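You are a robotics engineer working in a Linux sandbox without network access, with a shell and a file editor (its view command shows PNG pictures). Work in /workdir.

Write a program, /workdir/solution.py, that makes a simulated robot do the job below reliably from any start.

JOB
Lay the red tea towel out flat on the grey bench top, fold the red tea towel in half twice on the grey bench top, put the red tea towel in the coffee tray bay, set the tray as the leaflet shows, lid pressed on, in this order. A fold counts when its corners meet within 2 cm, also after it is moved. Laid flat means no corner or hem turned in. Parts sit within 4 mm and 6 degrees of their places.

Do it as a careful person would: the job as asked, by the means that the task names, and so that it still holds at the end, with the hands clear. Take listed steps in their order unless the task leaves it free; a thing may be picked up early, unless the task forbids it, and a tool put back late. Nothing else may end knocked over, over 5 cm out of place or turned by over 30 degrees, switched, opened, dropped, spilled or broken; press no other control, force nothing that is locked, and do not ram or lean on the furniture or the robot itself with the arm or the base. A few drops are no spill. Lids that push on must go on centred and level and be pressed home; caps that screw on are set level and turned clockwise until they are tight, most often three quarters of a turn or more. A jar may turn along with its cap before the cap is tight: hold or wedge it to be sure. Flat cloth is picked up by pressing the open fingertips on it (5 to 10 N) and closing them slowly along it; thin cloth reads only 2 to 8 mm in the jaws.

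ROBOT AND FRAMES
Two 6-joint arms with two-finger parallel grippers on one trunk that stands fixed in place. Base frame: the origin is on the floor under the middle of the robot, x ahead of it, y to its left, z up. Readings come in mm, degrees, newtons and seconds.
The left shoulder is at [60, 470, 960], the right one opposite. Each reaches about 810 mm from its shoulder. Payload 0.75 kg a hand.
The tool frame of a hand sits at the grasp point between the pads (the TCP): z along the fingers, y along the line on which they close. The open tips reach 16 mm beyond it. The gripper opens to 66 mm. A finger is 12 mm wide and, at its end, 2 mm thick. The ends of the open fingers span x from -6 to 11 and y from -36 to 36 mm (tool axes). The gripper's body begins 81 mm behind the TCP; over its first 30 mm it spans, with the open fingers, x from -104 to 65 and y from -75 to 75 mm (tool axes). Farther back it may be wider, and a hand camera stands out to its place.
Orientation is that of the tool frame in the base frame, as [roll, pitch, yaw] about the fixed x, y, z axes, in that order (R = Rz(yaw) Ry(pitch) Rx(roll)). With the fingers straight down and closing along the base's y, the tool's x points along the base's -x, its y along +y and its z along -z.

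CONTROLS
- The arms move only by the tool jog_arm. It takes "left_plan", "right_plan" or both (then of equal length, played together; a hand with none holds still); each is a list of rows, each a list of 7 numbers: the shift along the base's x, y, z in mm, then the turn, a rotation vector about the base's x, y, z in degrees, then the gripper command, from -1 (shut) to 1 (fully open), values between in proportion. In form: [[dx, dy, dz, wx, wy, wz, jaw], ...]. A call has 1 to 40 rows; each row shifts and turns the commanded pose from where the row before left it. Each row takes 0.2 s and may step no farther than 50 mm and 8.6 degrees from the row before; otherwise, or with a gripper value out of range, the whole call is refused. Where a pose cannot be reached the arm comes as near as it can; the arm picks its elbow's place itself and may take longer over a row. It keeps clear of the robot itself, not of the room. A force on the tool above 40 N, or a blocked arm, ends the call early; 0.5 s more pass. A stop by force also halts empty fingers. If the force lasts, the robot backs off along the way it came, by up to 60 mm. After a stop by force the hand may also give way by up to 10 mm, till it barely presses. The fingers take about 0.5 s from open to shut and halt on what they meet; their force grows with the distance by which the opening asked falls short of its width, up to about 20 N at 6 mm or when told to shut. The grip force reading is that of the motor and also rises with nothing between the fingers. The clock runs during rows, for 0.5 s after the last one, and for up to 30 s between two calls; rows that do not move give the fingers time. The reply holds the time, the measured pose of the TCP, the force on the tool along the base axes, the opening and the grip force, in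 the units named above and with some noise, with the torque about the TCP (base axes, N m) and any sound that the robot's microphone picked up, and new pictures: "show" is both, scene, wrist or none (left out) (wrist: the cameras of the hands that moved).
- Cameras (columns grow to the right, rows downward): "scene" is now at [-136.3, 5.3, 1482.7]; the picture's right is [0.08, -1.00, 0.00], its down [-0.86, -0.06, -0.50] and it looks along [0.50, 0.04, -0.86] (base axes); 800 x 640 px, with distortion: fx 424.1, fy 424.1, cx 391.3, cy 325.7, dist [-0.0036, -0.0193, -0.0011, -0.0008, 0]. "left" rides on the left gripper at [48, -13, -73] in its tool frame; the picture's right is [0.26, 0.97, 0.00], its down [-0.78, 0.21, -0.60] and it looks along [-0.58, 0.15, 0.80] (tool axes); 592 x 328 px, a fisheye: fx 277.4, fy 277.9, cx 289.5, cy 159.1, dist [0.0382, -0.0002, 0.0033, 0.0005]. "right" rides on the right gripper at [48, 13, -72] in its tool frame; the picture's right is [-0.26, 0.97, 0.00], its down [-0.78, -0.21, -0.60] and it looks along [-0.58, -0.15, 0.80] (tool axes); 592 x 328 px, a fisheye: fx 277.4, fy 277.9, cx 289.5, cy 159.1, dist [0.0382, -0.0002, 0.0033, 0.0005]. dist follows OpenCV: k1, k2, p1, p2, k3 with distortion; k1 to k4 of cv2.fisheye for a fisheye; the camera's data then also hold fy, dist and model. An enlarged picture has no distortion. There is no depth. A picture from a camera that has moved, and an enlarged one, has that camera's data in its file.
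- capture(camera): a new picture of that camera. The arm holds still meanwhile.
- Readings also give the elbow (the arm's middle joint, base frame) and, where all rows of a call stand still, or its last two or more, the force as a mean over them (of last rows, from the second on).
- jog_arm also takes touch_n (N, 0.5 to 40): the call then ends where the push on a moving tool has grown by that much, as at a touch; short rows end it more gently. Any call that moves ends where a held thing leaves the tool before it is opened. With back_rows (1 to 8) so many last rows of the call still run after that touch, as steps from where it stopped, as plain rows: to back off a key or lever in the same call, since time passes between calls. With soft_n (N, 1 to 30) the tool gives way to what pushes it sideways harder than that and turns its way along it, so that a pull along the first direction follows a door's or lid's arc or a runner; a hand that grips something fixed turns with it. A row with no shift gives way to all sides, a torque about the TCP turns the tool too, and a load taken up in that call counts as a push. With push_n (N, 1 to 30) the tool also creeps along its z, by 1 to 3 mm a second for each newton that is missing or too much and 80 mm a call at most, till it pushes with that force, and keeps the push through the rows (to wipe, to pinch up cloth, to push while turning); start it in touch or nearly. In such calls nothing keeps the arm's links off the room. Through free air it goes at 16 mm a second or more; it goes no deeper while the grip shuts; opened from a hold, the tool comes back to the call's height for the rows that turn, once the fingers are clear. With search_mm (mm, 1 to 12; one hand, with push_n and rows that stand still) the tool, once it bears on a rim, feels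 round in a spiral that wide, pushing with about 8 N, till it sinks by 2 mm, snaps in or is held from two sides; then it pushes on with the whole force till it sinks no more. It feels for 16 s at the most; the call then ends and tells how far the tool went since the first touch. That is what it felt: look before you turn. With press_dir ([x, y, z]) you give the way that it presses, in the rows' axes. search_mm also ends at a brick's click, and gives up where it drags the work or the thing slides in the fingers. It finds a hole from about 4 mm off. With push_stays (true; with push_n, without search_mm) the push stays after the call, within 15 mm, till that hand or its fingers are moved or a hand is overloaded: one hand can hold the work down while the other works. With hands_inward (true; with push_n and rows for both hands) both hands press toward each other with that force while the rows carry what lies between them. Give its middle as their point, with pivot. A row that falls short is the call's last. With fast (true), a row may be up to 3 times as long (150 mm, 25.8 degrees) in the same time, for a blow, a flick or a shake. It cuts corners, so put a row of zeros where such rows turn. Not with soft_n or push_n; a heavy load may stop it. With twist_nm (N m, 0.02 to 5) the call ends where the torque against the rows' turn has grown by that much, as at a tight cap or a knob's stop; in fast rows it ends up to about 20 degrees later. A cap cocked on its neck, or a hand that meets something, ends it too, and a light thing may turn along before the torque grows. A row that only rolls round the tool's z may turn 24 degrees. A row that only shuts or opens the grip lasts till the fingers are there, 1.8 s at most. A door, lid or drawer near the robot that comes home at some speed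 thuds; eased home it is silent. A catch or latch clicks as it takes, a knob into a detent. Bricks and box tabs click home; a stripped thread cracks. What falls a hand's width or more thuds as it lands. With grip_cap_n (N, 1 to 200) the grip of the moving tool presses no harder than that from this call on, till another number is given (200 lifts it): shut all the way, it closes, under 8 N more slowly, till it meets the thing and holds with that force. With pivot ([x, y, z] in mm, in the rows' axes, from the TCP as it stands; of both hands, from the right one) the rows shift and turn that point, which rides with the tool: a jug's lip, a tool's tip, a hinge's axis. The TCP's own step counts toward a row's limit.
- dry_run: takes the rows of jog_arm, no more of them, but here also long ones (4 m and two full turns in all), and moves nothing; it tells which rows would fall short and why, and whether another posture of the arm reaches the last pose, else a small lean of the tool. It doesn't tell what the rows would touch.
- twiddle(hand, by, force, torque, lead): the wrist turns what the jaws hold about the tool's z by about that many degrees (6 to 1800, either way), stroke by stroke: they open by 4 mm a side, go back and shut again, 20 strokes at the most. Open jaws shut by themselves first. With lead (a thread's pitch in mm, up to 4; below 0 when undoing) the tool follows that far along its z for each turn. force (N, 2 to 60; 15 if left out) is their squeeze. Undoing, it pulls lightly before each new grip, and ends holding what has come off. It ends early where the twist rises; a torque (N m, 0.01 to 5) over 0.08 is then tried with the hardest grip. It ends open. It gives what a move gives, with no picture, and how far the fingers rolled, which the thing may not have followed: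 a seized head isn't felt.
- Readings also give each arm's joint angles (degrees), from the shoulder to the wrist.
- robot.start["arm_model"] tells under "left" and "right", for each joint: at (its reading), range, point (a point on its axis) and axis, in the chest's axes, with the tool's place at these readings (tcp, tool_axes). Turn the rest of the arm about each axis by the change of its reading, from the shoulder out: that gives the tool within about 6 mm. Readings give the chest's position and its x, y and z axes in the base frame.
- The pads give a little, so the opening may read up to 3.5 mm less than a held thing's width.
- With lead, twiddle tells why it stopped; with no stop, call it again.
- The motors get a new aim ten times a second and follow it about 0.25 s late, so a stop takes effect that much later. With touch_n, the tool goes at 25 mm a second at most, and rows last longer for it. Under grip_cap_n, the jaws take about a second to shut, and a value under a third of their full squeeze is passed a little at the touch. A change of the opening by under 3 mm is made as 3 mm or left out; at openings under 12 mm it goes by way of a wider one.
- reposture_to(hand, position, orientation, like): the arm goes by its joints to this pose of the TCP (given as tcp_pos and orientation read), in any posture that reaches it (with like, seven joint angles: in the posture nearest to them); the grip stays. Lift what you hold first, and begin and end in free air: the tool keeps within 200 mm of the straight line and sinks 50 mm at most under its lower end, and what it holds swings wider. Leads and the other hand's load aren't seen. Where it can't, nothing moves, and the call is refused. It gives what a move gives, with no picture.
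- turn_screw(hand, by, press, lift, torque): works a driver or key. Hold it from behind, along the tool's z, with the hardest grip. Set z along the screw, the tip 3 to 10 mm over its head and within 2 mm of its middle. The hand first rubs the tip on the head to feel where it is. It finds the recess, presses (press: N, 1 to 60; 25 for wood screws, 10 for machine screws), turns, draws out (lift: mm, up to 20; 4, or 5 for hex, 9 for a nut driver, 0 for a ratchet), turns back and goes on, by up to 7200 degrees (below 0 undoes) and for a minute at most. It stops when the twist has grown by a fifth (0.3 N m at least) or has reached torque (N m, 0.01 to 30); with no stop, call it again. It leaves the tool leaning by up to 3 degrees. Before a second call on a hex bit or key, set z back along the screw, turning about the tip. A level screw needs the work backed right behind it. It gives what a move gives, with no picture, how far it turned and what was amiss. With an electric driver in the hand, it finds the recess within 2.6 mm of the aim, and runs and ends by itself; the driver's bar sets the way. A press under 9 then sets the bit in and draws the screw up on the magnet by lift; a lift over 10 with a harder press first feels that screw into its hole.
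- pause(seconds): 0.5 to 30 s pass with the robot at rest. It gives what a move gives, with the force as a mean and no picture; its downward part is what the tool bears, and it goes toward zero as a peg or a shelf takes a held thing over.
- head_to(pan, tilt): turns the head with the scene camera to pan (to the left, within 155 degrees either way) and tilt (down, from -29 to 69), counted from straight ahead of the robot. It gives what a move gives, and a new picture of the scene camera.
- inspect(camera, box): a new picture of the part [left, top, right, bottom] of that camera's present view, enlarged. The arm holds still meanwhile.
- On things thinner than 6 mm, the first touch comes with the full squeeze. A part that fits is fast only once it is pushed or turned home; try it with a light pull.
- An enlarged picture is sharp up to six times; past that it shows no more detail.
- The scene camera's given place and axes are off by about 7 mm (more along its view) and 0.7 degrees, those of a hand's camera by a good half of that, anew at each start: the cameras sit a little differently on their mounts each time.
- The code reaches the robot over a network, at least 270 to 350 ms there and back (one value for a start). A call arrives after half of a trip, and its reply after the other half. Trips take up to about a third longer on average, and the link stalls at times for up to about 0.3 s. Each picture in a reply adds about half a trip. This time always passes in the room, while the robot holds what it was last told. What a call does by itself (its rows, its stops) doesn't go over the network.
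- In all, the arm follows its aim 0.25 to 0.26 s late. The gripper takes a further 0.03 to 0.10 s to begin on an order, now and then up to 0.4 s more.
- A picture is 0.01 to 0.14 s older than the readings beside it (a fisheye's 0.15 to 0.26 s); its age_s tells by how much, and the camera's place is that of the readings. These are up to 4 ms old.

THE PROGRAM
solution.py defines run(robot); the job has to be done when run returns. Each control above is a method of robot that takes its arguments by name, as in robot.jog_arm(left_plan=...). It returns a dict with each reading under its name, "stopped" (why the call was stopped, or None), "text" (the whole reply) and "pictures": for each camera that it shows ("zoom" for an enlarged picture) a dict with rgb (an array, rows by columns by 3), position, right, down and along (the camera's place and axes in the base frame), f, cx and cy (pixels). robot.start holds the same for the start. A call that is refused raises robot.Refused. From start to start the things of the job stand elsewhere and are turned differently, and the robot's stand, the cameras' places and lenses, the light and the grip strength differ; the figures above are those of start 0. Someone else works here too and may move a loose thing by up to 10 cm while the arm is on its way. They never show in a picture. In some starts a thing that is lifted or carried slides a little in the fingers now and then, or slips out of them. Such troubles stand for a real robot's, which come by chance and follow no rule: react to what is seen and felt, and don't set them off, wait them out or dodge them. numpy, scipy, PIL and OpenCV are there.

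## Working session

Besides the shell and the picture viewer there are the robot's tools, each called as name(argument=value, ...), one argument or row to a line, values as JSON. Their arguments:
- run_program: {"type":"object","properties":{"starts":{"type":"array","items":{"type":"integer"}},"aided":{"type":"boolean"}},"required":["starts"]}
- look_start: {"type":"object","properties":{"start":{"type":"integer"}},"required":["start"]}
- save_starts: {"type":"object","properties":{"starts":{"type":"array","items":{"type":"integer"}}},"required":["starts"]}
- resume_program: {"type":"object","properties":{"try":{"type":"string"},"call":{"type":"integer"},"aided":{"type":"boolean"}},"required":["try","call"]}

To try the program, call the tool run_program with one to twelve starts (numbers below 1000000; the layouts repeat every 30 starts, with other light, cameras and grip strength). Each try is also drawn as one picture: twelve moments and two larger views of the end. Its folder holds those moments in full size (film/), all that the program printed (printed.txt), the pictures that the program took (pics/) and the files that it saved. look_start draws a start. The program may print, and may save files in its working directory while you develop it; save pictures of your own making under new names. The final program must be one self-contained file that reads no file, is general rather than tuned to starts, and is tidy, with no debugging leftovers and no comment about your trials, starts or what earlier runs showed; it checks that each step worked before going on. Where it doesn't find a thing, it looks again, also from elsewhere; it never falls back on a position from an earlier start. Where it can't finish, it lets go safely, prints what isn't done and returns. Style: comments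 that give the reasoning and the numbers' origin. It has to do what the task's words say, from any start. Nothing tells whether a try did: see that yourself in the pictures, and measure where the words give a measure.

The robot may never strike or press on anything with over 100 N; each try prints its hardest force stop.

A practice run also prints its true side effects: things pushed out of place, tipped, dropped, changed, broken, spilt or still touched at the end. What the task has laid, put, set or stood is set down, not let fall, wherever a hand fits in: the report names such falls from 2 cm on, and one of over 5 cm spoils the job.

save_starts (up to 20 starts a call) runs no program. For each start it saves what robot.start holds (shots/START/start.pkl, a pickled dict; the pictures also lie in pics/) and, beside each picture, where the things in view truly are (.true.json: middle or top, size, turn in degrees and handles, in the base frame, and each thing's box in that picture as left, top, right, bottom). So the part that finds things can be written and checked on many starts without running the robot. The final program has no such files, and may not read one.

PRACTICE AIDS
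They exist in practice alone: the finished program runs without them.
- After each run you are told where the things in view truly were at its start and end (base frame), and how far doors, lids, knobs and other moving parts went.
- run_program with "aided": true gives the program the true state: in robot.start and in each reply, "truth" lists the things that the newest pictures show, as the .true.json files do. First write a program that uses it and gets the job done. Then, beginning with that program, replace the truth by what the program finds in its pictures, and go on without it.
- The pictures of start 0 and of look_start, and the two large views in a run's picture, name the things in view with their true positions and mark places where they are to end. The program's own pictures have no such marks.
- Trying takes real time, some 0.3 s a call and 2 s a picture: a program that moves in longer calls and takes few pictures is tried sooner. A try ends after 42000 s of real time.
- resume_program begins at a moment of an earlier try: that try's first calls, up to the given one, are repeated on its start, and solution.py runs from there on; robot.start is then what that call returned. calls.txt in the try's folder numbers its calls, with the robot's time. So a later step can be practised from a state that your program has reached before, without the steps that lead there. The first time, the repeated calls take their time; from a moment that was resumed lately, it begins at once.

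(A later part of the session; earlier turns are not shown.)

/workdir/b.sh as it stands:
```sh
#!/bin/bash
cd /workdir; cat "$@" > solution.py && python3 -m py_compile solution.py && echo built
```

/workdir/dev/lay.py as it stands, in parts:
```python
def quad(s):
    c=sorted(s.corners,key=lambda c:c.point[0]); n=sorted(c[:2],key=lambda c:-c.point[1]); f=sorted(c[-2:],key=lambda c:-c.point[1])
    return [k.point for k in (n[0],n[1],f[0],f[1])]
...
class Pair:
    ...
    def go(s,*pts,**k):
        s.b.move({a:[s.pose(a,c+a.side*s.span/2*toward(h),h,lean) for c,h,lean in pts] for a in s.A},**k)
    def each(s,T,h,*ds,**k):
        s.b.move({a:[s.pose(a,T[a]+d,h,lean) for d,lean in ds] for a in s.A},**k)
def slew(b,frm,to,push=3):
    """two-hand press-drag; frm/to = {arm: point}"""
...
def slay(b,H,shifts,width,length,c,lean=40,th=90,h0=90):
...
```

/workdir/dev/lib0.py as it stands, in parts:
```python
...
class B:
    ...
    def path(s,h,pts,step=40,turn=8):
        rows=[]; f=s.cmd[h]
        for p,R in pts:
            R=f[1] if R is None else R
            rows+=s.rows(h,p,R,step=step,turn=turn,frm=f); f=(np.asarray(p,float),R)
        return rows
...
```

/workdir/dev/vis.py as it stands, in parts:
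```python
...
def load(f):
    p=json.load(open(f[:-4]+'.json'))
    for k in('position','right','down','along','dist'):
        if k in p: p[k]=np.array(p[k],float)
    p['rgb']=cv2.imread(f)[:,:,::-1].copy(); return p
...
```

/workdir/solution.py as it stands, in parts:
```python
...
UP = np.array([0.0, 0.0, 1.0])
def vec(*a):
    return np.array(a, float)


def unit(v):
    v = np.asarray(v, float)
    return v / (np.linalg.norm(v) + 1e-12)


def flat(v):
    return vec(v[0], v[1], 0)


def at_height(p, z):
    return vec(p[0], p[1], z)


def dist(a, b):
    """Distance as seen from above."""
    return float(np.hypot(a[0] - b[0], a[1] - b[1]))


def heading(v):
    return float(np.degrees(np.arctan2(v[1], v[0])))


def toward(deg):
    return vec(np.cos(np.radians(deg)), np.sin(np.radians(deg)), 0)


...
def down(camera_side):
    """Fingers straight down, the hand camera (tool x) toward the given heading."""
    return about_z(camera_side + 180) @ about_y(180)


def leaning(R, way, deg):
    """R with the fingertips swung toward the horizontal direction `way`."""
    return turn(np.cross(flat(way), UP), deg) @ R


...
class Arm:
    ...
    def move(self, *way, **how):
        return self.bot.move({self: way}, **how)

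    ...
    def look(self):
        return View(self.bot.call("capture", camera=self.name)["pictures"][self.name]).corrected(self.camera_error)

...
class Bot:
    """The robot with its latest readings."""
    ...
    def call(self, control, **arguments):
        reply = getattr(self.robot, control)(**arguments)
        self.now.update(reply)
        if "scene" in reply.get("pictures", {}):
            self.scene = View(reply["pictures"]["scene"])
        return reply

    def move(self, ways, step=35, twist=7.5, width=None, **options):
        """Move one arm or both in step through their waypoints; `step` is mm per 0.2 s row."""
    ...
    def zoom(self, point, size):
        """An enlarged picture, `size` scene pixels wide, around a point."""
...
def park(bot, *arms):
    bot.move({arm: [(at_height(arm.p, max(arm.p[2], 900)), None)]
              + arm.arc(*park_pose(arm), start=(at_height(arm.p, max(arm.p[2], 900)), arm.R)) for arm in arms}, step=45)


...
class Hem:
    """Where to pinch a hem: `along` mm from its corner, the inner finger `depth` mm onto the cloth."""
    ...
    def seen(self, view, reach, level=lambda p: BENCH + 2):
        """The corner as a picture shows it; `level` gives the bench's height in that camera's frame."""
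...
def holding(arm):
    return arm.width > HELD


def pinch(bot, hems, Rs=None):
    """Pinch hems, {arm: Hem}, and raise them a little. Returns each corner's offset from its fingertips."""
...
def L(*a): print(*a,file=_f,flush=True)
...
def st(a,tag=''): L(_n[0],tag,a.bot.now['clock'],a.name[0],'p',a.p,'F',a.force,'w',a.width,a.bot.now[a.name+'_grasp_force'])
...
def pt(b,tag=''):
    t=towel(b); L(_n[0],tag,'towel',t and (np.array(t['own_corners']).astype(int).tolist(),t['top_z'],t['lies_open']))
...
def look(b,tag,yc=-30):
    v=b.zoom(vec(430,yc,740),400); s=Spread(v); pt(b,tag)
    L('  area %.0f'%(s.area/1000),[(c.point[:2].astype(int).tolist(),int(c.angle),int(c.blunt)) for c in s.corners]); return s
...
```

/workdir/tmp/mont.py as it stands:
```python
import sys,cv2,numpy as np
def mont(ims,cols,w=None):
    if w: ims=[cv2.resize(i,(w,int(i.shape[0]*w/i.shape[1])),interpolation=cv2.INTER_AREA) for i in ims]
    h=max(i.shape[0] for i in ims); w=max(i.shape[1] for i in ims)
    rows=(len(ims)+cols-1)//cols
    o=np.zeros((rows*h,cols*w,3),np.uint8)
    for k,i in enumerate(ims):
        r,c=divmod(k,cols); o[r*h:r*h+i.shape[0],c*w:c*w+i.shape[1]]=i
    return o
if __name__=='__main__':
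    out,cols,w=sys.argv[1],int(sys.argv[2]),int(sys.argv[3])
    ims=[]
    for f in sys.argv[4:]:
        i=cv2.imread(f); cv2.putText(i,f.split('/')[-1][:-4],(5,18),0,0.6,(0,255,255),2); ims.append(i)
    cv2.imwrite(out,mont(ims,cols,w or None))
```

```bash
cd /workdir; cat dev/towel.py dev/pinch.py
```

```text
# ---------------------------------------------------------------------------
# The towel
# ---------------------------------------------------------------------------

BENCH = 740.0
HELD = 0.8


def red(view):
    """Red cloth: green and blue both far under red and close to each other, unlike wood."""
    r, g, b = np.moveaxis(cv2.GaussianBlur(view.rgb, (0, 0), 0.8).astype(np.float32) + 4, -1, 0)
    mask = (r - g > 0.17 * r) & (np.abs(g - b) < 0.33 * (r - g)) & (r > 35)
    return cv2.morphologyEx(mask.astype(np.uint8), cv2.MORPH_OPEN, np.ones((3, 3), np.uint8))


def outlines(mask, least=150):
    """Outlines of the patches of a mask, the largest first."""
    found = cv2.findContours(mask, cv2.RETR_EXTERNAL, cv2.CHAIN_APPROX_NONE)[0]
    return [c[:, 0].astype(float) for c in sorted(found, key=cv2.contourArea, reverse=True)
            if cv2.contourArea(c) >= least]


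def meet(origins, rays):
    """The point nearest to some rays, and by how much the farthest of them misses it."""
    across = [np.eye(3) - np.outer(d, d) for d in rays]
    point = np.linalg.solve(sum(across), sum(A @ o for A, o in zip(across, origins)))
    return point, max(np.linalg.norm(A @ (point - o)) for A, o in zip(across, origins))


def hanging_outline(view, plumb):
    """The outline of the hanging towel, on the upright plane through `plumb` that faces the camera."""
    facing = unit(flat(plumb - view.position))
    for outline in outlines(red(view)):
        d = view.ray(outline)
        points = view.position + d * ((plumb - view.position) @ facing / np.maximum(d @ facing, 0.05))[:, None]
        if np.hypot(*(points - plumb)[:, :2].T).min() < 90:
            return points
    return None


def lowest(points):
    return points[points[:, 2] < points[:, 2].min() + 1].mean(0)



class Corner:
    """A vertex of the towel's outline with the directions of the two edges that leave it."""

    def __init__(self, ring, i):
        n = len(ring)
        self.index, self.tip = i, ring[i]
        self.legs, middles = [], []
        for way in (1, -1):
            leg = ring[(i + way * np.arange(5, 28)) % n]
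            along = np.linalg.svd(leg - leg.mean(0))[2][0]
            self.legs.append(along * np.sign(along @ (leg[-1] - leg[0])))
            middles.append(leg.mean(0))
        self.angle = float(np.degrees(np.arccos(np.clip(self.legs[0] @ self.legs[1], -1, 1))))
        self.inward = unit(sum(self.legs))
        self.point = self.tip
        if 40 < self.angle < 140:
            self.point = meet(middles, self.legs)[0]
        self.blunt = dist(self.point, self.tip)


class Spread:
    """The towel as it lies on the bench: its outline, a point every 2 mm, and the corners of that."""

    def __init__(self, view):
        outline = view.on_level(outlines(red(view))[0], BENCH + 2)
        outline = ndimage.gaussian_filter1d(outline, 1.5, axis=0, mode="wrap")
        run = np.concatenate([[0], np.cumsum(np.linalg.norm(np.diff(outline, axis=0), axis=1))])
        ring = np.column_stack([np.interp(np.arange(0, run[-1], 2), run, outline[:, k]) for k in range(3)])
        self.area = cv2.contourArea(ring[:, :2].astype(np.float32), oriented=True)
        self.ring = ring = ring if self.area > 0 else ring[::-1]
        self.area = abs(self.area)
        back, on = ring - np.roll(ring, 12, 0), np.roll(ring, -12, 0) - ring
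        bend = np.degrees(np.arctan2(np.cross(back, on)[:, 2], (back * on).sum(1)))
        peaks = (bend == ndimage.maximum_filter1d(bend, 25, mode="wrap")) & (bend > 35)
        self.corners = [Corner(ring, i) for i in np.flatnonzero(peaks)]


def upright(arm, spot, closing, later=0):
    """Fingers closing along a level direction, leaning about it only as far as the reach demands."""
    side = heading(closing) + 90
    if abs(wrap(side + later / 2 - arm.bearing(spot))) < 90:
        side += 180
    outward = toward(side) * np.sign(toward(side) @ (spot - arm.shoulder))
    for lean in range(0, 46, 5):
        R = leaning(down(side), outward, lean)
        if all(arm.reaches(at_height(spot, BENCH - 4) - TIP * R[:, 2], leaning(R, closing, tilt)) for tilt in (-9, 6)):
            return R
    return None


def travel(arm, p, R, height=880):
    """A way to a pose: straight up to a height that clears everything on the bench, across, and down."""
    start = at_height(arm.p, max(arm.p[2], height)), arm.R
    return [start, *arm.arc(at_height(p, max(p[2], height)), R, start=start), (p, R)]


def hold_pose(arm):
    p = vec(350, 30 * arm.side, 1480)
    return p, arm.radial(p, -15)


def catch_pose(arm, p):
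    return about_z(-20 * arm.side) @ arm.radial(p, -25, 180)


def wait_pose(arm):
    p = at_height(arm.shoulder + 420 * toward(-38 * arm.side), 1150)
    return p, catch_pose(arm, p)


def catch(bot, arm, holder):
    """Take the lowest corner of the hanging towel."""
    plumb = holder.p
    bot.call("pause", seconds=1)
    points = hanging_outline(bot.zoom(at_height(plumb, 1130), 380), plumb)
    tip = at_height(plumb, lowest(points)[2]); L('scene tip',lowest(points))
    R = catch_pose(arm, tip)
    ahead = unit(flat(R[:, 2]))
    across = np.cross(UP, ahead)
    origins, rays = [], []
    for side in (-1, 1):
        arm.go(tip - 105 * ahead + 55 * side * across, R, width=FULL_WIDTH)
        view = arm.look()
        origins.append(view.position)
        rays.append(unit(lowest(hanging_outline(view, tip)) - view.position))
    tip, miss = meet(origins, rays)
    C=corners(bot); L('tip',tip,'miss %.1f'%miss,'true',C[np.argmin(C[:,2])],'length %.0f'%(plumb[2]-tip[2]))
    arm.go(tip - 50 * ahead - 22 * UP, R)
    points = hanging_outline(arm.look(), tip)
    low = lowest(points)
    band = points[(np.abs(points[:, 2] - low[2] - 22) < 3) & (np.hypot(*(points - low)[:, :2].T) < 70)] @ across
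    grasp = low + across * ((band.min() + band.max()) / 2 - low @ across) + 20 * UP - 4 * ahead
    L('low',low,'width %.0f'%np.ptp(band),'grasp',grasp)
    arm.move((grasp - 45 * UP - 30 * ahead, R), (grasp - 45 * UP, R), (grasp - 15 * UP, R), step=20)
    arm.go(grasp, R, step=8); arm.look()
    arm.grip(0); st(arm,'caught'); arm.look(); C=corners(bot); L('  corner in tool',(C[np.argmin(C[:,2])]-arm.p)@arm.R)
    if arm.width > HELD:
        return plumb[2] - tip[2]
    arm.grip(FULL_WIDTH)
    arm.go(tip - 105 * ahead - 30 * UP, R)
    return None



def park_pose(arm):
    p = vec(330, 560 * arm.side, 1060)
    return p, down(arm.bearing(p) + 180)


def park(bot, *arms):
    bot.move({arm: [(at_height(arm.p, max(arm.p[2], 900)), None)]
              + arm.arc(*park_pose(arm), start=(at_height(arm.p, max(arm.p[2], 900)), arm.R)) for arm in arms}, step=45)


def tilted(arm, p, R, lean):
    return p, leaning(R, toward(arm.bearing(p)), lean)


def hem_spot(corner, leg, along=30, inside=12):
    """A pinch across a hem next to its corner: where, and the line of closing."""
    e = corner.legs[leg]
    n = np.cross(UP, e) * np.sign(np.cross(UP, e) @ corner.inward)
    return corner.point + along * e + inside * n, n


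PRESS = dict(push_n=6, press_dir=[0, 0, -1])


def at_level(points, z):
    return np.concatenate([points[..., :2], np.broadcast_to(z, points.shape[:-1])[..., None]], -1)


class Hem:
    """Where to pinch a hem: `along` mm from its corner, the inner finger `depth` mm onto the cloth."""

    def __init__(self, corner, leg, other_leg, along=22, depth=24):
        self.corner, self.leg, self.other_leg = flat(corner), unit(flat(leg)), unit(flat(other_leg))
        self.inward = np.cross(UP, self.leg) * np.sign(np.cross(UP, self.leg) @ self.other_leg)
        self.along, self.depth = along, depth

    width = property(lambda self: self.depth + 13)
    spot = property(lambda self: self.corner + self.along * self.leg + (self.depth - self.width / 2) * self.inward)

    def seen(self, view, reach, level=lambda p: BENCH + 2):
        """The corner as a picture shows it; `level` gives the bench's height in that camera's frame."""
        a, b = np.mgrid[-80:81, -80:81]
        wedge = self.corner + a[..., None] * self.leg + b[..., None] * self.other_leg
        uv = view.pixel(at_level(wedge, level(wedge))).astype(np.float32)
        cloth = red(view)
        light = view.rgb.max(2)
        bare = (light > 0.4 * np.percentile(light, 90)) & (cloth == 0)
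        votes = cloth.astype(np.float32) - cv2.erode(bare.astype(np.uint8), np.ones((3, 3), np.uint8))
        votes = cv2.remap(votes, uv[..., 0], uv[..., 1], cv2.INTER_LINEAR)
        gain = votes[::-1, ::-1].cumsum(0).cumsum(1)[::-1, ::-1] - 0.1 * (a * a + b * b)
        best = np.unravel_index(np.argmax(np.where(np.maximum(abs(a), abs(b)) <= reach, gain, -np.inf)), a.shape)
        im=np.dstack([np.clip(-votes,0,1)*200,np.clip(-votes,0,1)*200,abs(votes)*200]).astype(np.uint8); im[best[0]]=im[:,best[1]]=(0,255,0); dbg(im)
        return wedge[best]


def tips(arm):
    return arm.tips


def still(arm, n):
    return [[0, 0, 0, 0, 0, 0, arm.jaw]] * n


def level_fingers(arm, inward):
    """Roll the pressed hand from its inner finger over until the outer one touches too."""
    arm.rows(still(arm, 6), **PRESS)
    arm.rows([[0, 0, 0, *(0.8 * np.cross(inward, UP)), arm.jaw]] * 23, twist_nm=0.15, **PRESS)


def close_on_cloth(arm, inward, sweep=1.0):
    """Close slowly under pressure. The hand follows so that the inner finger keeps its place."""
    widths = np.append(np.linspace(arm.width, 12, 7), [0, 0, 0])
    arm.rows(still(arm, 8) + [[*(sweep * less / 2 * inward), *(0.07 * np.cross(inward, UP)), jaw_for(width)]
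                              for less, width in zip(-np.diff(widths), widths[1:])], **PRESS)


def holding(arm):
    return arm.width > HELD


def pinch(bot, hems, Rs=None):
    """Pinch hems, {arm: Hem}, and raise them a little. Returns each corner's offset from its fingertips."""
    Rs = dict(Rs) if Rs else {arm: upright(arm, hem.spot, hem.inward) for arm, hem in hems.items()}
    def over(arm, height, tilt=0):
        R = leaning(Rs[arm], hems[arm].inward, tilt)
        return at_height(hems[arm].spot, height) - R @ TIPS, R
    bot.move({arm: travel(arm, *over(arm, BENCH + 40, -9)) for arm in hems}, width=FULL_WIDTH, step=45)
    shifts = {}
    for arm, hem in hems.items():
        ok=arm.calibrate(); L('   calibrated',ok,arm.camera_error)
        shifts[arm] = hem.seen(arm.look(), 30) - hem.corner; L('   coarse',shifts[arm])
        hem.corner = hem.corner + shifts[arm]
    for arm, hem in hems.items():
        t=bot.now['clock']
        arm.move(over(arm, BENCH + 25, -9), over(arm, BENCH + 10, -9), step=12, width=hem.width + 6)
        level_fingers(arm, hem.inward); L('   level %.1f'%(rotation_vector(arm.R@Rs[arm].T)@np.cross(hem.inward,UP)),tips(arm))
        Rs[arm], touch = arm.R, tips(arm)[2]
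        slope = arm.R[2, 1] * flat(arm.R[:, 1])
        for attempt in range(3):
            arm.move((arm.p + 20 * UP, None), over(arm, touch + 14), step=12, width=hem.width)
            centre = tips(arm); c0=hem.corner
            hem.corner = hem.seen(arm.look(), 25, lambda p: touch + (p - centre) @ slope); L('   fine',hem.corner-c0)
            arm.settle(*over(arm, touch + 6), step=8); L('   off aim',arm.p-over(arm,touch+6)[0])
            close_on_cloth(arm, hem.inward); st(arm,'closed')
            arm.go(arm.p + 22 * UP, step=8); st(arm,'raised, %.1f s'%(bot.now['clock']-t))
            if holding(arm):
                break
        else:
            return None
    return shifts
```

```bash
cd /workdir; cat dev/lay.py dev/dbg.py dev/e.py dev/wrap.py be.sh z.sh
```

```text
def quad(s):
    c=sorted(s.corners,key=lambda c:c.point[0]); n=sorted(c[:2],key=lambda c:-c.point[1]); f=sorted(c[-2:],key=lambda c:-c.point[1])
    return [k.point for k in (n[0],n[1],f[0],f[1])]
def fit(a,tip,R):
    for lean in range(0,60,3):
        Q=leaning(R,toward(a.bearing(tip)),lean); p=tip-Q@TIPS
        if a.reaches(p,Q): break
    return p,Q
def drag(b,a,spot,shift,push=3):
    R=leaning(down(a.bearing(spot)+180),toward(a.bearing(spot)),10); p=at_height(spot,BENCH+3)-TIP*R[:,2]
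    a.move(*travel(a,p+25*UP,R),width=0,step=45); a.go(p+8*UP,R,step=10)
    a.rows([[0,0,0,0,0,0,-1]]*8,push_n=push,press_dir=[0,0,-1])
    n=int(np.linalg.norm(shift)/3)+1
    a.rows([[*(shift/n),0,0,0,-1]]*n,push_n=push,press_dir=[0,0,-1])
    a.go(a.p+40*UP); park(b,a)
def near(b,p):
    C=corners(b); return flat(C[np.argmin(np.hypot(*(C-p)[:,:2].T))])
def diag(c,u,v,outer=12,width=38,ang=45):
    h=Hem(c,u,v); mid=unit(h.leg+h.other_leg); h.inward=unit(np.sin(np.radians(ang))*h.leg+np.cos(np.radians(ang))*h.other_leg); h.width=width; h.offset=mid*outer+h.inward*(width/2); return h
class Pair:
    def __init__(s,b,span,h0=None):
        s.b=b; s.A=(b.left,b.right); s.span=span; s.h0=heading(tips(b.left)-tips(b.right)) if h0 is None else h0; s.R={a:a.R for a in s.A}
    def pose(s,a,tip,h,lean): return fit(a,tip,leaning(about_z(h-s.h0)@s.R[a],toward(h-90),lean))
    def go(s,*pts,**k):
        s.b.move({a:[s.pose(a,c+a.side*s.span/2*toward(h),h,lean) for c,h,lean in pts] for a in s.A},**k)
    def each(s,T,h,*ds,**k):
        s.b.move({a:[s.pose(a,T[a]+d,h,lean) for d,lean in ds] for a in s.A},**k)
def slew(b,frm,to,push=3):
    """two-hand press-drag; frm/to = {arm: point}"""
    A=list(frm); R={a:leaning(down(a.bearing(frm[a])+180),toward(a.bearing(frm[a])),15) for a in A}
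    def pose(a,p,z): return fit(a,at_height(p,z),about_z(a.bearing(p)-a.bearing(frm[a]))@R[a])
    b.move({a:travel(a,*pose(a,frm[a],775)) for a in A},width=0,step=45); b.move({a:[pose(a,frm[a],752)] for a in A},step=10)
    opt=dict(push_n=push,press_dir=[0,0,-1])
    b.call('jog_arm',**{a.name+'_plan':still(a,8) for a in A},**opt)
    for a in A: st(a,'pressed')
    c0,c1=[sum(x.values())/2 for x in (frm,to)]; h0,h1=[heading(x[A[0]]-x[A[1]]) for x in (frm,to)]; half=dist(*frm.values())/2
    for k in range(3):
        b.move({a:[pose(a,c0+(c1-c0)*t+(1 if a is A[0] else -1)*half*toward(h0+(h1-h0)*t),tips(a)[2]) for t in (k+np.array([1,2,3])/3)/3] for a in A},step=4,**opt); b.call('capture',camera='scene'); pt(b)
        for a in A: st(a,'  ')
    b.move({a:[(a.p+45*UP,None)] for a in A},step=12)

def rel(b,a):
    b.call('capture',camera='scene'); C=corners(b); d=C[np.argsort(np.linalg.norm(C-a.tips,axis=1))[0]]-a.tips; return d
def slay(b,H,shifts,width,length,c,lean=40,th=90,h0=90):
    l,r=b.left,b.right; e=toward(th); n=toward(th-90); P=Pair(b,width-H[l].along-H[r].along-2,h0); m=flat(l.tips+r.tips)/2; hang=length-H[l].depth; u=toward(h0-90)
    P.go((m+20*u+800*UP,h0,0),(m+0.35*length*u+(740+0.75*hang)*UP,h0,0),(c-70*n+(hang+35)*UP,th,0),step=30); st(l); st(r); b.call('pause',seconds=0.5); b.zoom(vec(430,0,880),400); pt(b,'hang')
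    if not (holding(l) and holding(r)): return
    P.go(*[(c+s*n+z*UP,th,k) for s,z,k in ((-65,hang+18,0),(45,hang-27,5),(length/2,length/2,15))],step=12); st(l); st(r); v=b.zoom(c+60*n,260); pt(b,'laid'); L('call',_n[0])
    T={}
    for a in (l,r):
        t=Hem(c+a.side*width/2*e,-a.side*e,n,H[a].along); t.corner=t.seen(v,55); T[a]=t; L('   scene',t.corner,'+shift',t.corner+shifts[a]); t.corner=t.corner+shifts[a]
    def goal():
        u=unit(T[l].corner-T[r].corner); mid=(T[l].corner-H[l].along*u+T[r].corner+H[r].along*u)/2
        return {a:at_height(mid+a.side*P.span/2*u+H[a].depth*np.cross(u,UP),740) for a in (l,r)}
    P.each(goal(),th,(0.6*length/2*n+0.72*length/2*UP,5),(38*n+65*UP,0),step=12)
    for a in (l,r): p=T[a].seen(a.look(),25); L('   hand',p); T[a].corner=p
    pt(b); P.each(goal(),th,*[(s*n+z*UP,k) for s,z,k in ((15,35,lean*.7),(0,20,lean))],step=8); st(l); st(r); b.zoom(c+60*n,260); pt(b); L('call',_n[0])
    if not (holding(l) and holding(r)): return
    b.move({a:[(a.p,None)] for a in (l,r)},width=34); b.call('pause',seconds=0.5)
    b.move({a:[(a.p-50*a.R[:,2],None)] for a in (l,r)},step=12); park(b,l,r); return True
import pickle
np.set_printoptions(precision=1,suppress=True,linewidth=170)
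_f=open('log.txt','w'); _n=[0]
def L(*a): print(*a,file=_f,flush=True)
_call=Bot.call
def _c(self,control,**k):
    r=_call(self,control,**k); _n[0]+=1
    if r.get('stopped'): L('   STOP',_n[0],r['stopped'][:100])
    for l in r['text'].split('\n'):
        if 'sound' in l or 'short' in l: L('   ',_n[0],l[:140])
    return r
Bot.call=_c
def st(a,tag=''): L(_n[0],tag,a.bot.now['clock'],a.name[0],'p',a.p,'F',a.force,'w',a.width,a.bot.now[a.name+'_grasp_force'])
def towel(b):
    t=[x for x in b.now.get('truth',[]) if x['name']=='red tea towel']
    return t[0] if t else None
def pt(b,tag=''):
    t=towel(b); L(_n[0],tag,'towel',t and (np.array(t['own_corners']).astype(int).tolist(),t['top_z'],t['lies_open']))
def corners(b): return np.array(towel(b)['own_corners'],float)
def thing(b,n): return [x for x in b.now['truth'] if x['name']==n][0]
def look(b,tag,yc=-30):
    v=b.zoom(vec(430,yc,740),400); s=Spread(v); pt(b,tag)
    L('  area %.0f'%(s.area/1000),[(c.point[:2].astype(int).tolist(),int(c.angle),int(c.blunt)) for c in s.corners]); return s
_k=[0]
def dbg(im): _k[0]+=1; cv2.imwrite('dbg%03d.png'%_k[0],im)
def run(robot):
    b=Bot(robot); l,r=b.left,b.right; b.call('capture',camera='scene')
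    s=look(b,'start'); nl,nr,fl,fr=quad(s)
    H={l:Hem(nl,nr-nl,fl-nl),r:Hem(nr,nl-nr,fr-nr)}
    sh=pinch(b,H); l.look(); r.look(); L('held',rel(b,l),rel(b,r)); L('call',_n[0])
    if sh is None: return
    if not slay(b,H,sh,dist(nl,nr)-4,dist(nl,fl)-4,vec(380,-20,740)): return
    b.zoom(vec(450,-20,740),230); s=look(b,'folded'); L('call',_n[0])
_run=run
def run(robot):
    try: _run(robot)
    except Exception:
        import traceback; L(traceback.format_exc()[-900:])
#!/bin/bash
cd /workdir; ./b.sh dev/core.py dev/towel.py dev/pinch.py dev/dbg.py dev/lay.py dev/e.py dev/wrap.py
#!/bin/bash
# z.sh n cols width [kind]: log of newest run + montage of its last n zooms
cd /workdir; d=$(./last.sh); cat $d/log.txt | cut -c1-190; python3 tmp/mont.py tmp/m.png ${2:-3} ${3:-520} $(ls $d/pics/*${4-zoom}.png | tail -${1:-6})
```

```bash
cd /workdir; d=runs/055_start2; python3 tmp/mont.py tmp/m.png 3 520 $d/pics/186_zoom.png $d/pics/188_zoom.png $d/pics/191_left.png $d/pics/192_right.png $d/pics/194_zoom.png $d/pics/199_zoom.png
```

```text
(no output)
```

View /workdir/tmp/m.png

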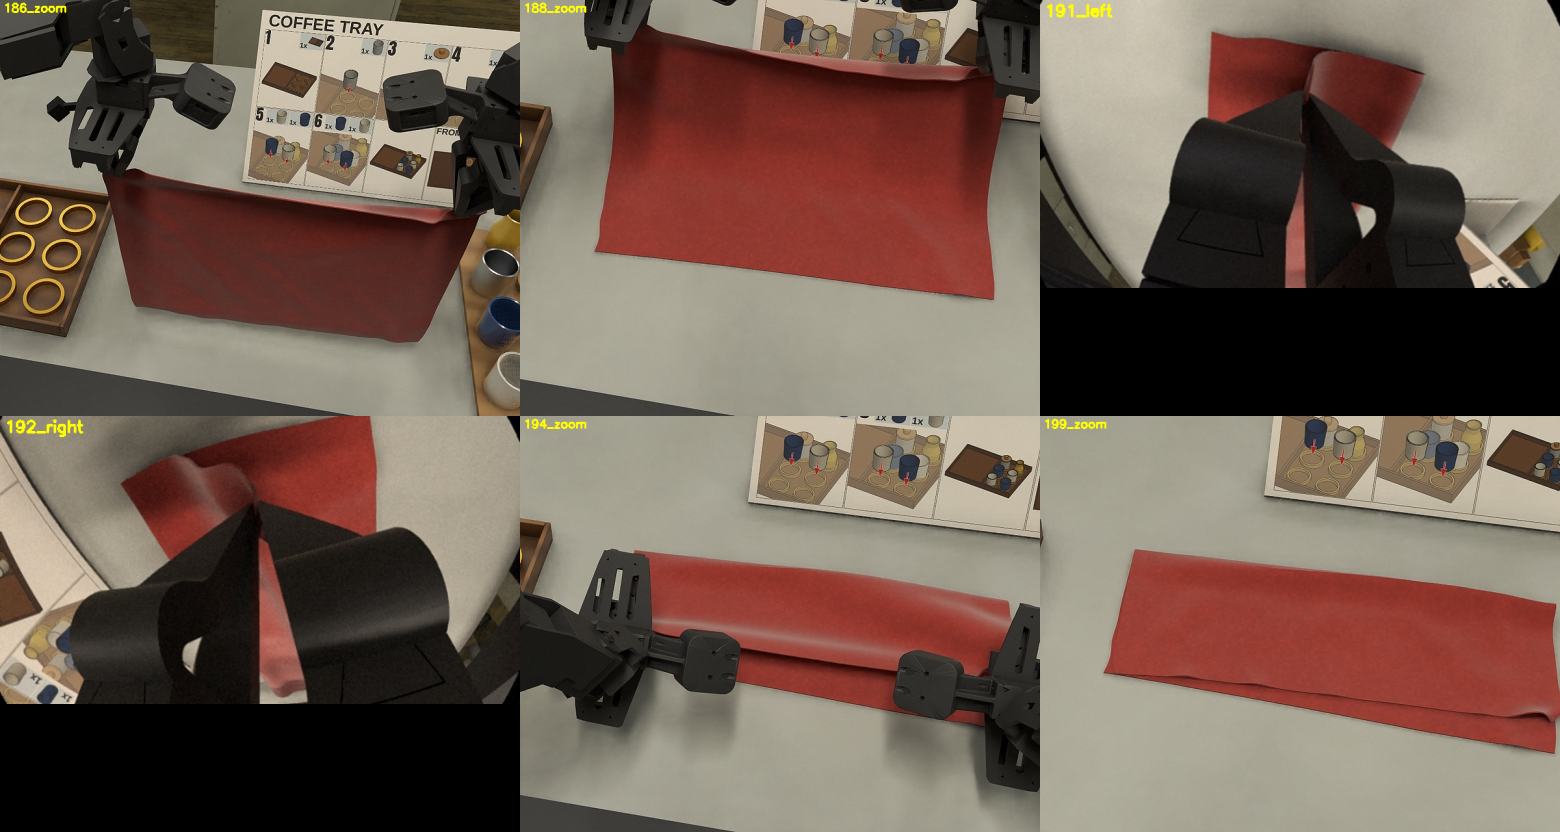

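```bash
cd /workdir
grep -n "slew" runs/054_start2/solution.py | tail -3; sed -n '/^def run/,/^_run/p' runs/054_start2/solution.py | head -30; python3 - <<'E'
import json
t=json.load(open('shots/2/pics/000_scene.true.json')) if __import__('os').path.exists('shots/2/pics/000_scene.true.json') else None
print([ (x['name'],x.get('middle',x.get('top'))) for x in (t if isinstance(t,list) else t.get('things',[]))] if t else __import__('os').listdir('shots/2'))
E
```

```text
610:def slew(b,frm,to,push=3):
636:    slew(b,{l:a-40*u,r:z+40*u},{l:c+355*toward(th),r:c+40*toward(th)}); park(b,l,r); look(b,'turned'); L('call',_n[0])
def run(robot):
    b=Bot(robot); l,r=b.left,b.right; b.call('capture',camera='scene'); pt(b)
    for a in (l,r): a.jaw=-1
    P=Pair(b,346,90); th=90; e=toward(th); n=toward(th-90); c=vec(380,-20,740); m=flat(tips(l)+tips(r))/2
    P.go((m+vec(20,0,800),90,0),(m+vec(90,0,950),90,0),(c+305*UP-10*n,th,0),step=30); st(l); st(r); b.call('pause',seconds=0.5)
    P.go(*[(c+s*n+z*UP,th,k) for s,z,k in ((-5,285,0),(15,260,5),(135,150,20))],step=14); st(l); st(r); b.zoom(vec(430,0,800),400); pt(b); L('call',_n[0])
    C=corners(b); low=C[C[:,2]<760]; T={l:low[np.argmax(low[:,1])]-23*e+18*n,r:low[np.argmin(low[:,1])]+23*e+18*n}; L(T[l],T[r])
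    P.each(T,th,*[(s*n+z*UP,k) for s,z,k in ((85,110,25),(45,65,35),(15,35,45),(0,20,45))],step=10); st(l); st(r); b.zoom(vec(430,0,800),400); pt(b); L('call',_n[0])
    if not (holding(l) and holding(r)): return
    b.move({a:[(a.p,None)] for a in (l,r)},width=30); b.call('pause',seconds=0.5)
    b.move({a:[(a.p-50*a.R[:,2],None)] for a in (l,r)},step=12); park(b,l,r)
    s=look(b,'folded'); L('call',_n[0]); nl,nr,fl,fr=quad(s)
    a,z=(nl+fl)/2,(nr+fr)/2; u=unit(a-z); th=35; c=vec(345,-15,742)
    slew(b,{l:a-40*u,r:z+40*u},{l:c+355*toward(th),r:c+40*toward(th)}); park(b,l,r); look(b,'turned'); L('call',_n[0])
_run=run
def run(robot):
    try: _run(robot)
    except Exception:
        import traceback; L(traceback.format_exc()[-900:])
[('red tea towel', None), ('grey bench top', [575.0, 10.0, 740.0]), ('coffee tray bay', [395.0, -17.0, 745.0]), ('espresso cup', None), ('espresso cup', None), ('espresso cup', None), ('espresso cup', None), ('sugar pot', None), ('milk flask', None), ('sugar pot lid', None), ('coffee tray', None), ('crockery board', None), ('leaflet', None)]
```

```bash
cd /workdir; python3 - <<'E'
s=open('dev/lay.py').read()
i=s.index('def slay(')
s=s[:i]+'''def slay(b,H,shifts,width,length,c,lean=40,th=90,h0=90,last=25):
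    l,r=b.left,b.right; e=toward(th); n=toward(th-90); P=Pair(b,width-H[l].along-H[r].along-2,h0); m=flat(l.tips+r.tips)/2; hang=length-H[l].depth; u=toward(h0-90)
    P.go((m+20*u+800*UP,h0,0),(m+0.35*length*u+(740+0.75*hang)*UP,h0,0),(c-40*n+(hang+35)*UP,th,0),step=30); st(l); st(r); b.call('pause',seconds=0.5); b.zoom(vec(430,0,900),400); pt(b,'hang')
    if not (holding(l) and holding(r)): return
    P.go(*[(c+s*n+z*UP,th,k) for s,z,k in ((-65,hang+18,0),(45,hang-27,5),(length/2,length/2,15))],step=12); st(l); st(r); v=b.zoom(c+60*n,260); pt(b,'laid'); L('call',_n[0])
    T={}
    for a in (l,r):
        t=Hem(c+a.side*width/2*e,-a.side*e,n,H[a].along); t.corner=t.seen(v,55); T[a]=t; L('   scene',t.corner,'+shift',t.corner+shifts[a]); t.corner=t.corner+shifts[a]
    def goal():
        u=unit(T[l].corner-T[r].corner)
        return {a:at_height(T[a].corner-a.side*(H[a].along+1)*u+H[a].depth*np.cross(u,UP),740) for a in (l,r)}
    P.each(goal(),th,(0.6*length/2*n+0.72*length/2*UP,15),step=12)
    for s,z,k in ((45,75,lean),(14,40,lean),(0,last,lean)):
        P.each(goal(),th,(s*n+z*UP,k),step=9)
        for a in (l,r): p=T[a].seen(a.look(),25); L('   hand',p,'tips',a.tips); T[a].corner=p
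        pt(b)
    b.zoom(c+60*n,260); pt(b); L('call',_n[0])
    if not (holding(l) and holding(r)): return
    b.move({a:[(a.p,None)] for a in (l,r)},width=34); b.call('pause',seconds=0.5)
    b.move({a:[(a.p-50*a.R[:,2],None)] for a in (l,r)},step=12); park(b,l,r); return True
'''
open('dev/lay.py','w').write(s)
E
cat > dev/e.py <<'E'
def run(robot):
    b=Bot(robot); l,r=b.left,b.right; b.call('capture',camera='scene')
    for a in (l,r): a.jaw=-1
    l.camera_error=vec(-2.8,1.6,-9.5,0,-.1,-.1); r.camera_error=vec(-1.6,3.7,.1,-.1,-.2,.3)
    H={l:Hem(UP,UP,UP),r:Hem(UP,UP,UP)}; sh={l:vec(6.9,-11.2,0),r:vec(12,3.5,0)}
    if not slay(b,H,sh,393,296,vec(380,-20,740)): return
    b.zoom(vec(450,-20,740),230); s=look(b,'folded'); L('call',_n[0]); nl,nr,fl,fr=quad(s)
    a,z=(nl+fl)/2,(nr+fr)/2; u=unit(a-z); th=35; c=vec(345,-15,742)
    slew(b,{l:a-40*u,r:z+40*u},{l:c+355*toward(th),r:c+40*toward(th)}); park(b,l,r); s=look(b,'turned'); L('call',_n[0])
    k=sorted(s.corners,key=lambda k:k.point@toward(th))[:2]; nl,nr=[q.point for q in sorted(k,key=lambda k:-k.point@toward(th+90))]
    u=toward(heading(nl-nr)-90)
    H={l:Hem(nl,nr-nl,u,22),r:Hem(nr,nl-nr,u,26)}
    Rs={a:leaning(down(heading(-H[a].leg)),H[a].leg,33) for a in (l,r)}
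    sh=pinch(b,H,Rs); l.look(); r.look(); pt(b); L('held',sh and list(sh.values())); L('call',_n[0])
    if sh is None: return
    if not slay(b,H,sh,dist(nl,nr)-4,392,vec(360,-20,740),lean=30,h0=heading(nl-nr)): return
    b.zoom(vec(450,-20,740),200); s=look(b,'folded'); L('call',_n[0])
E
./be.sh; python3 -c "import ast;ast.parse(open('solution.py').read())"
```

```text
built
```

resume_program(
  try="runs/055_start2",
  call=142,
  aided=true,
)

```text
start 2: the program ran to its end; ended at 411 s after 63 calls; force stops 0; side effects: none; picture: runs/056_start2/film.png
truly, at the start (base frame, mm): red tea towel middle [332.0, 327.0, 761.0], its own corners [[353.0, 397.0, 743.0], [428.0, 305.0, 763.0], [341.0, 194.0, 741.0], [248.0, 415.0, 741.0]], 26% lying open; grey bench top top [575.0, 10.0, 740.0], turned -90.0 degrees; coffee tray bay top [395.0, -17.0, 745.0], turned -90.0 degrees; espresso cup middle [280.0, -345.0, 777.0], turned -94.0 degrees; espresso cup middle [364.0, -351.0, 777.0], turned -94.0 degrees; espresso cup middle [275.0, -429.0, 777.0], turned -94.0 degrees; espresso cup middle [345.0, -438.0, 777.0], turned 4.0 degrees; sugar pot middle [448.0, -356.0, 779.0], turned -94.0 degrees; milk flask middle [535.0, -395.0, 786.0], turned 73.0 degrees; sugar pot lid middle [455.0, -427.0, 762.0], turned 178.0 degrees; coffee tray middle [395.0, -100.0, 755.0], turned -90.0 degrees; crockery board middle [397.0, -395.0, 744.0], turned -94.0 degrees; leaflet middle [705.0, -180.0, 873.0], turned -90.0 degrees
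truly, at the end (base frame, mm): red tea towel middle [500.0, 92.0, 743.0], its own corners [[603.0, 258.0, 741.0], [319.0, 10.0, 743.0], [321.0, 13.0, 741.0], [633.0, 244.0, 741.0]], 49% lying open; grey bench top top [575.0, 10.0, 740.0], turned -90.0 degrees; espresso cup middle [280.0, -345.0, 777.0], turned -94.0 degrees; espresso cup middle [364.0, -351.0, 777.0], turned -94.0 degrees; espresso cup middle [275.0, -429.0, 777.0], turned -94.0 degrees; espresso cup middle [345.0, -438.0, 777.0], turned 4.0 degrees; sugar pot middle [448.0, -356.0, 779.0], turned -94.0 degrees; milk flask middle [535.0, -395.0, 786.0], turned 73.0 degrees; sugar pot lid middle [455.0, -427.0, 762.0], turned 178.0 degrees; leaflet middle [705.0, -180.0, 873.0], turned -90.0 degrees; crockery board middle [397.0, -395.0, 744.0], turned -94.0 degrees; coffee tray middle [392.0, 430.0, 755.0], turned -91.0 degrees
```

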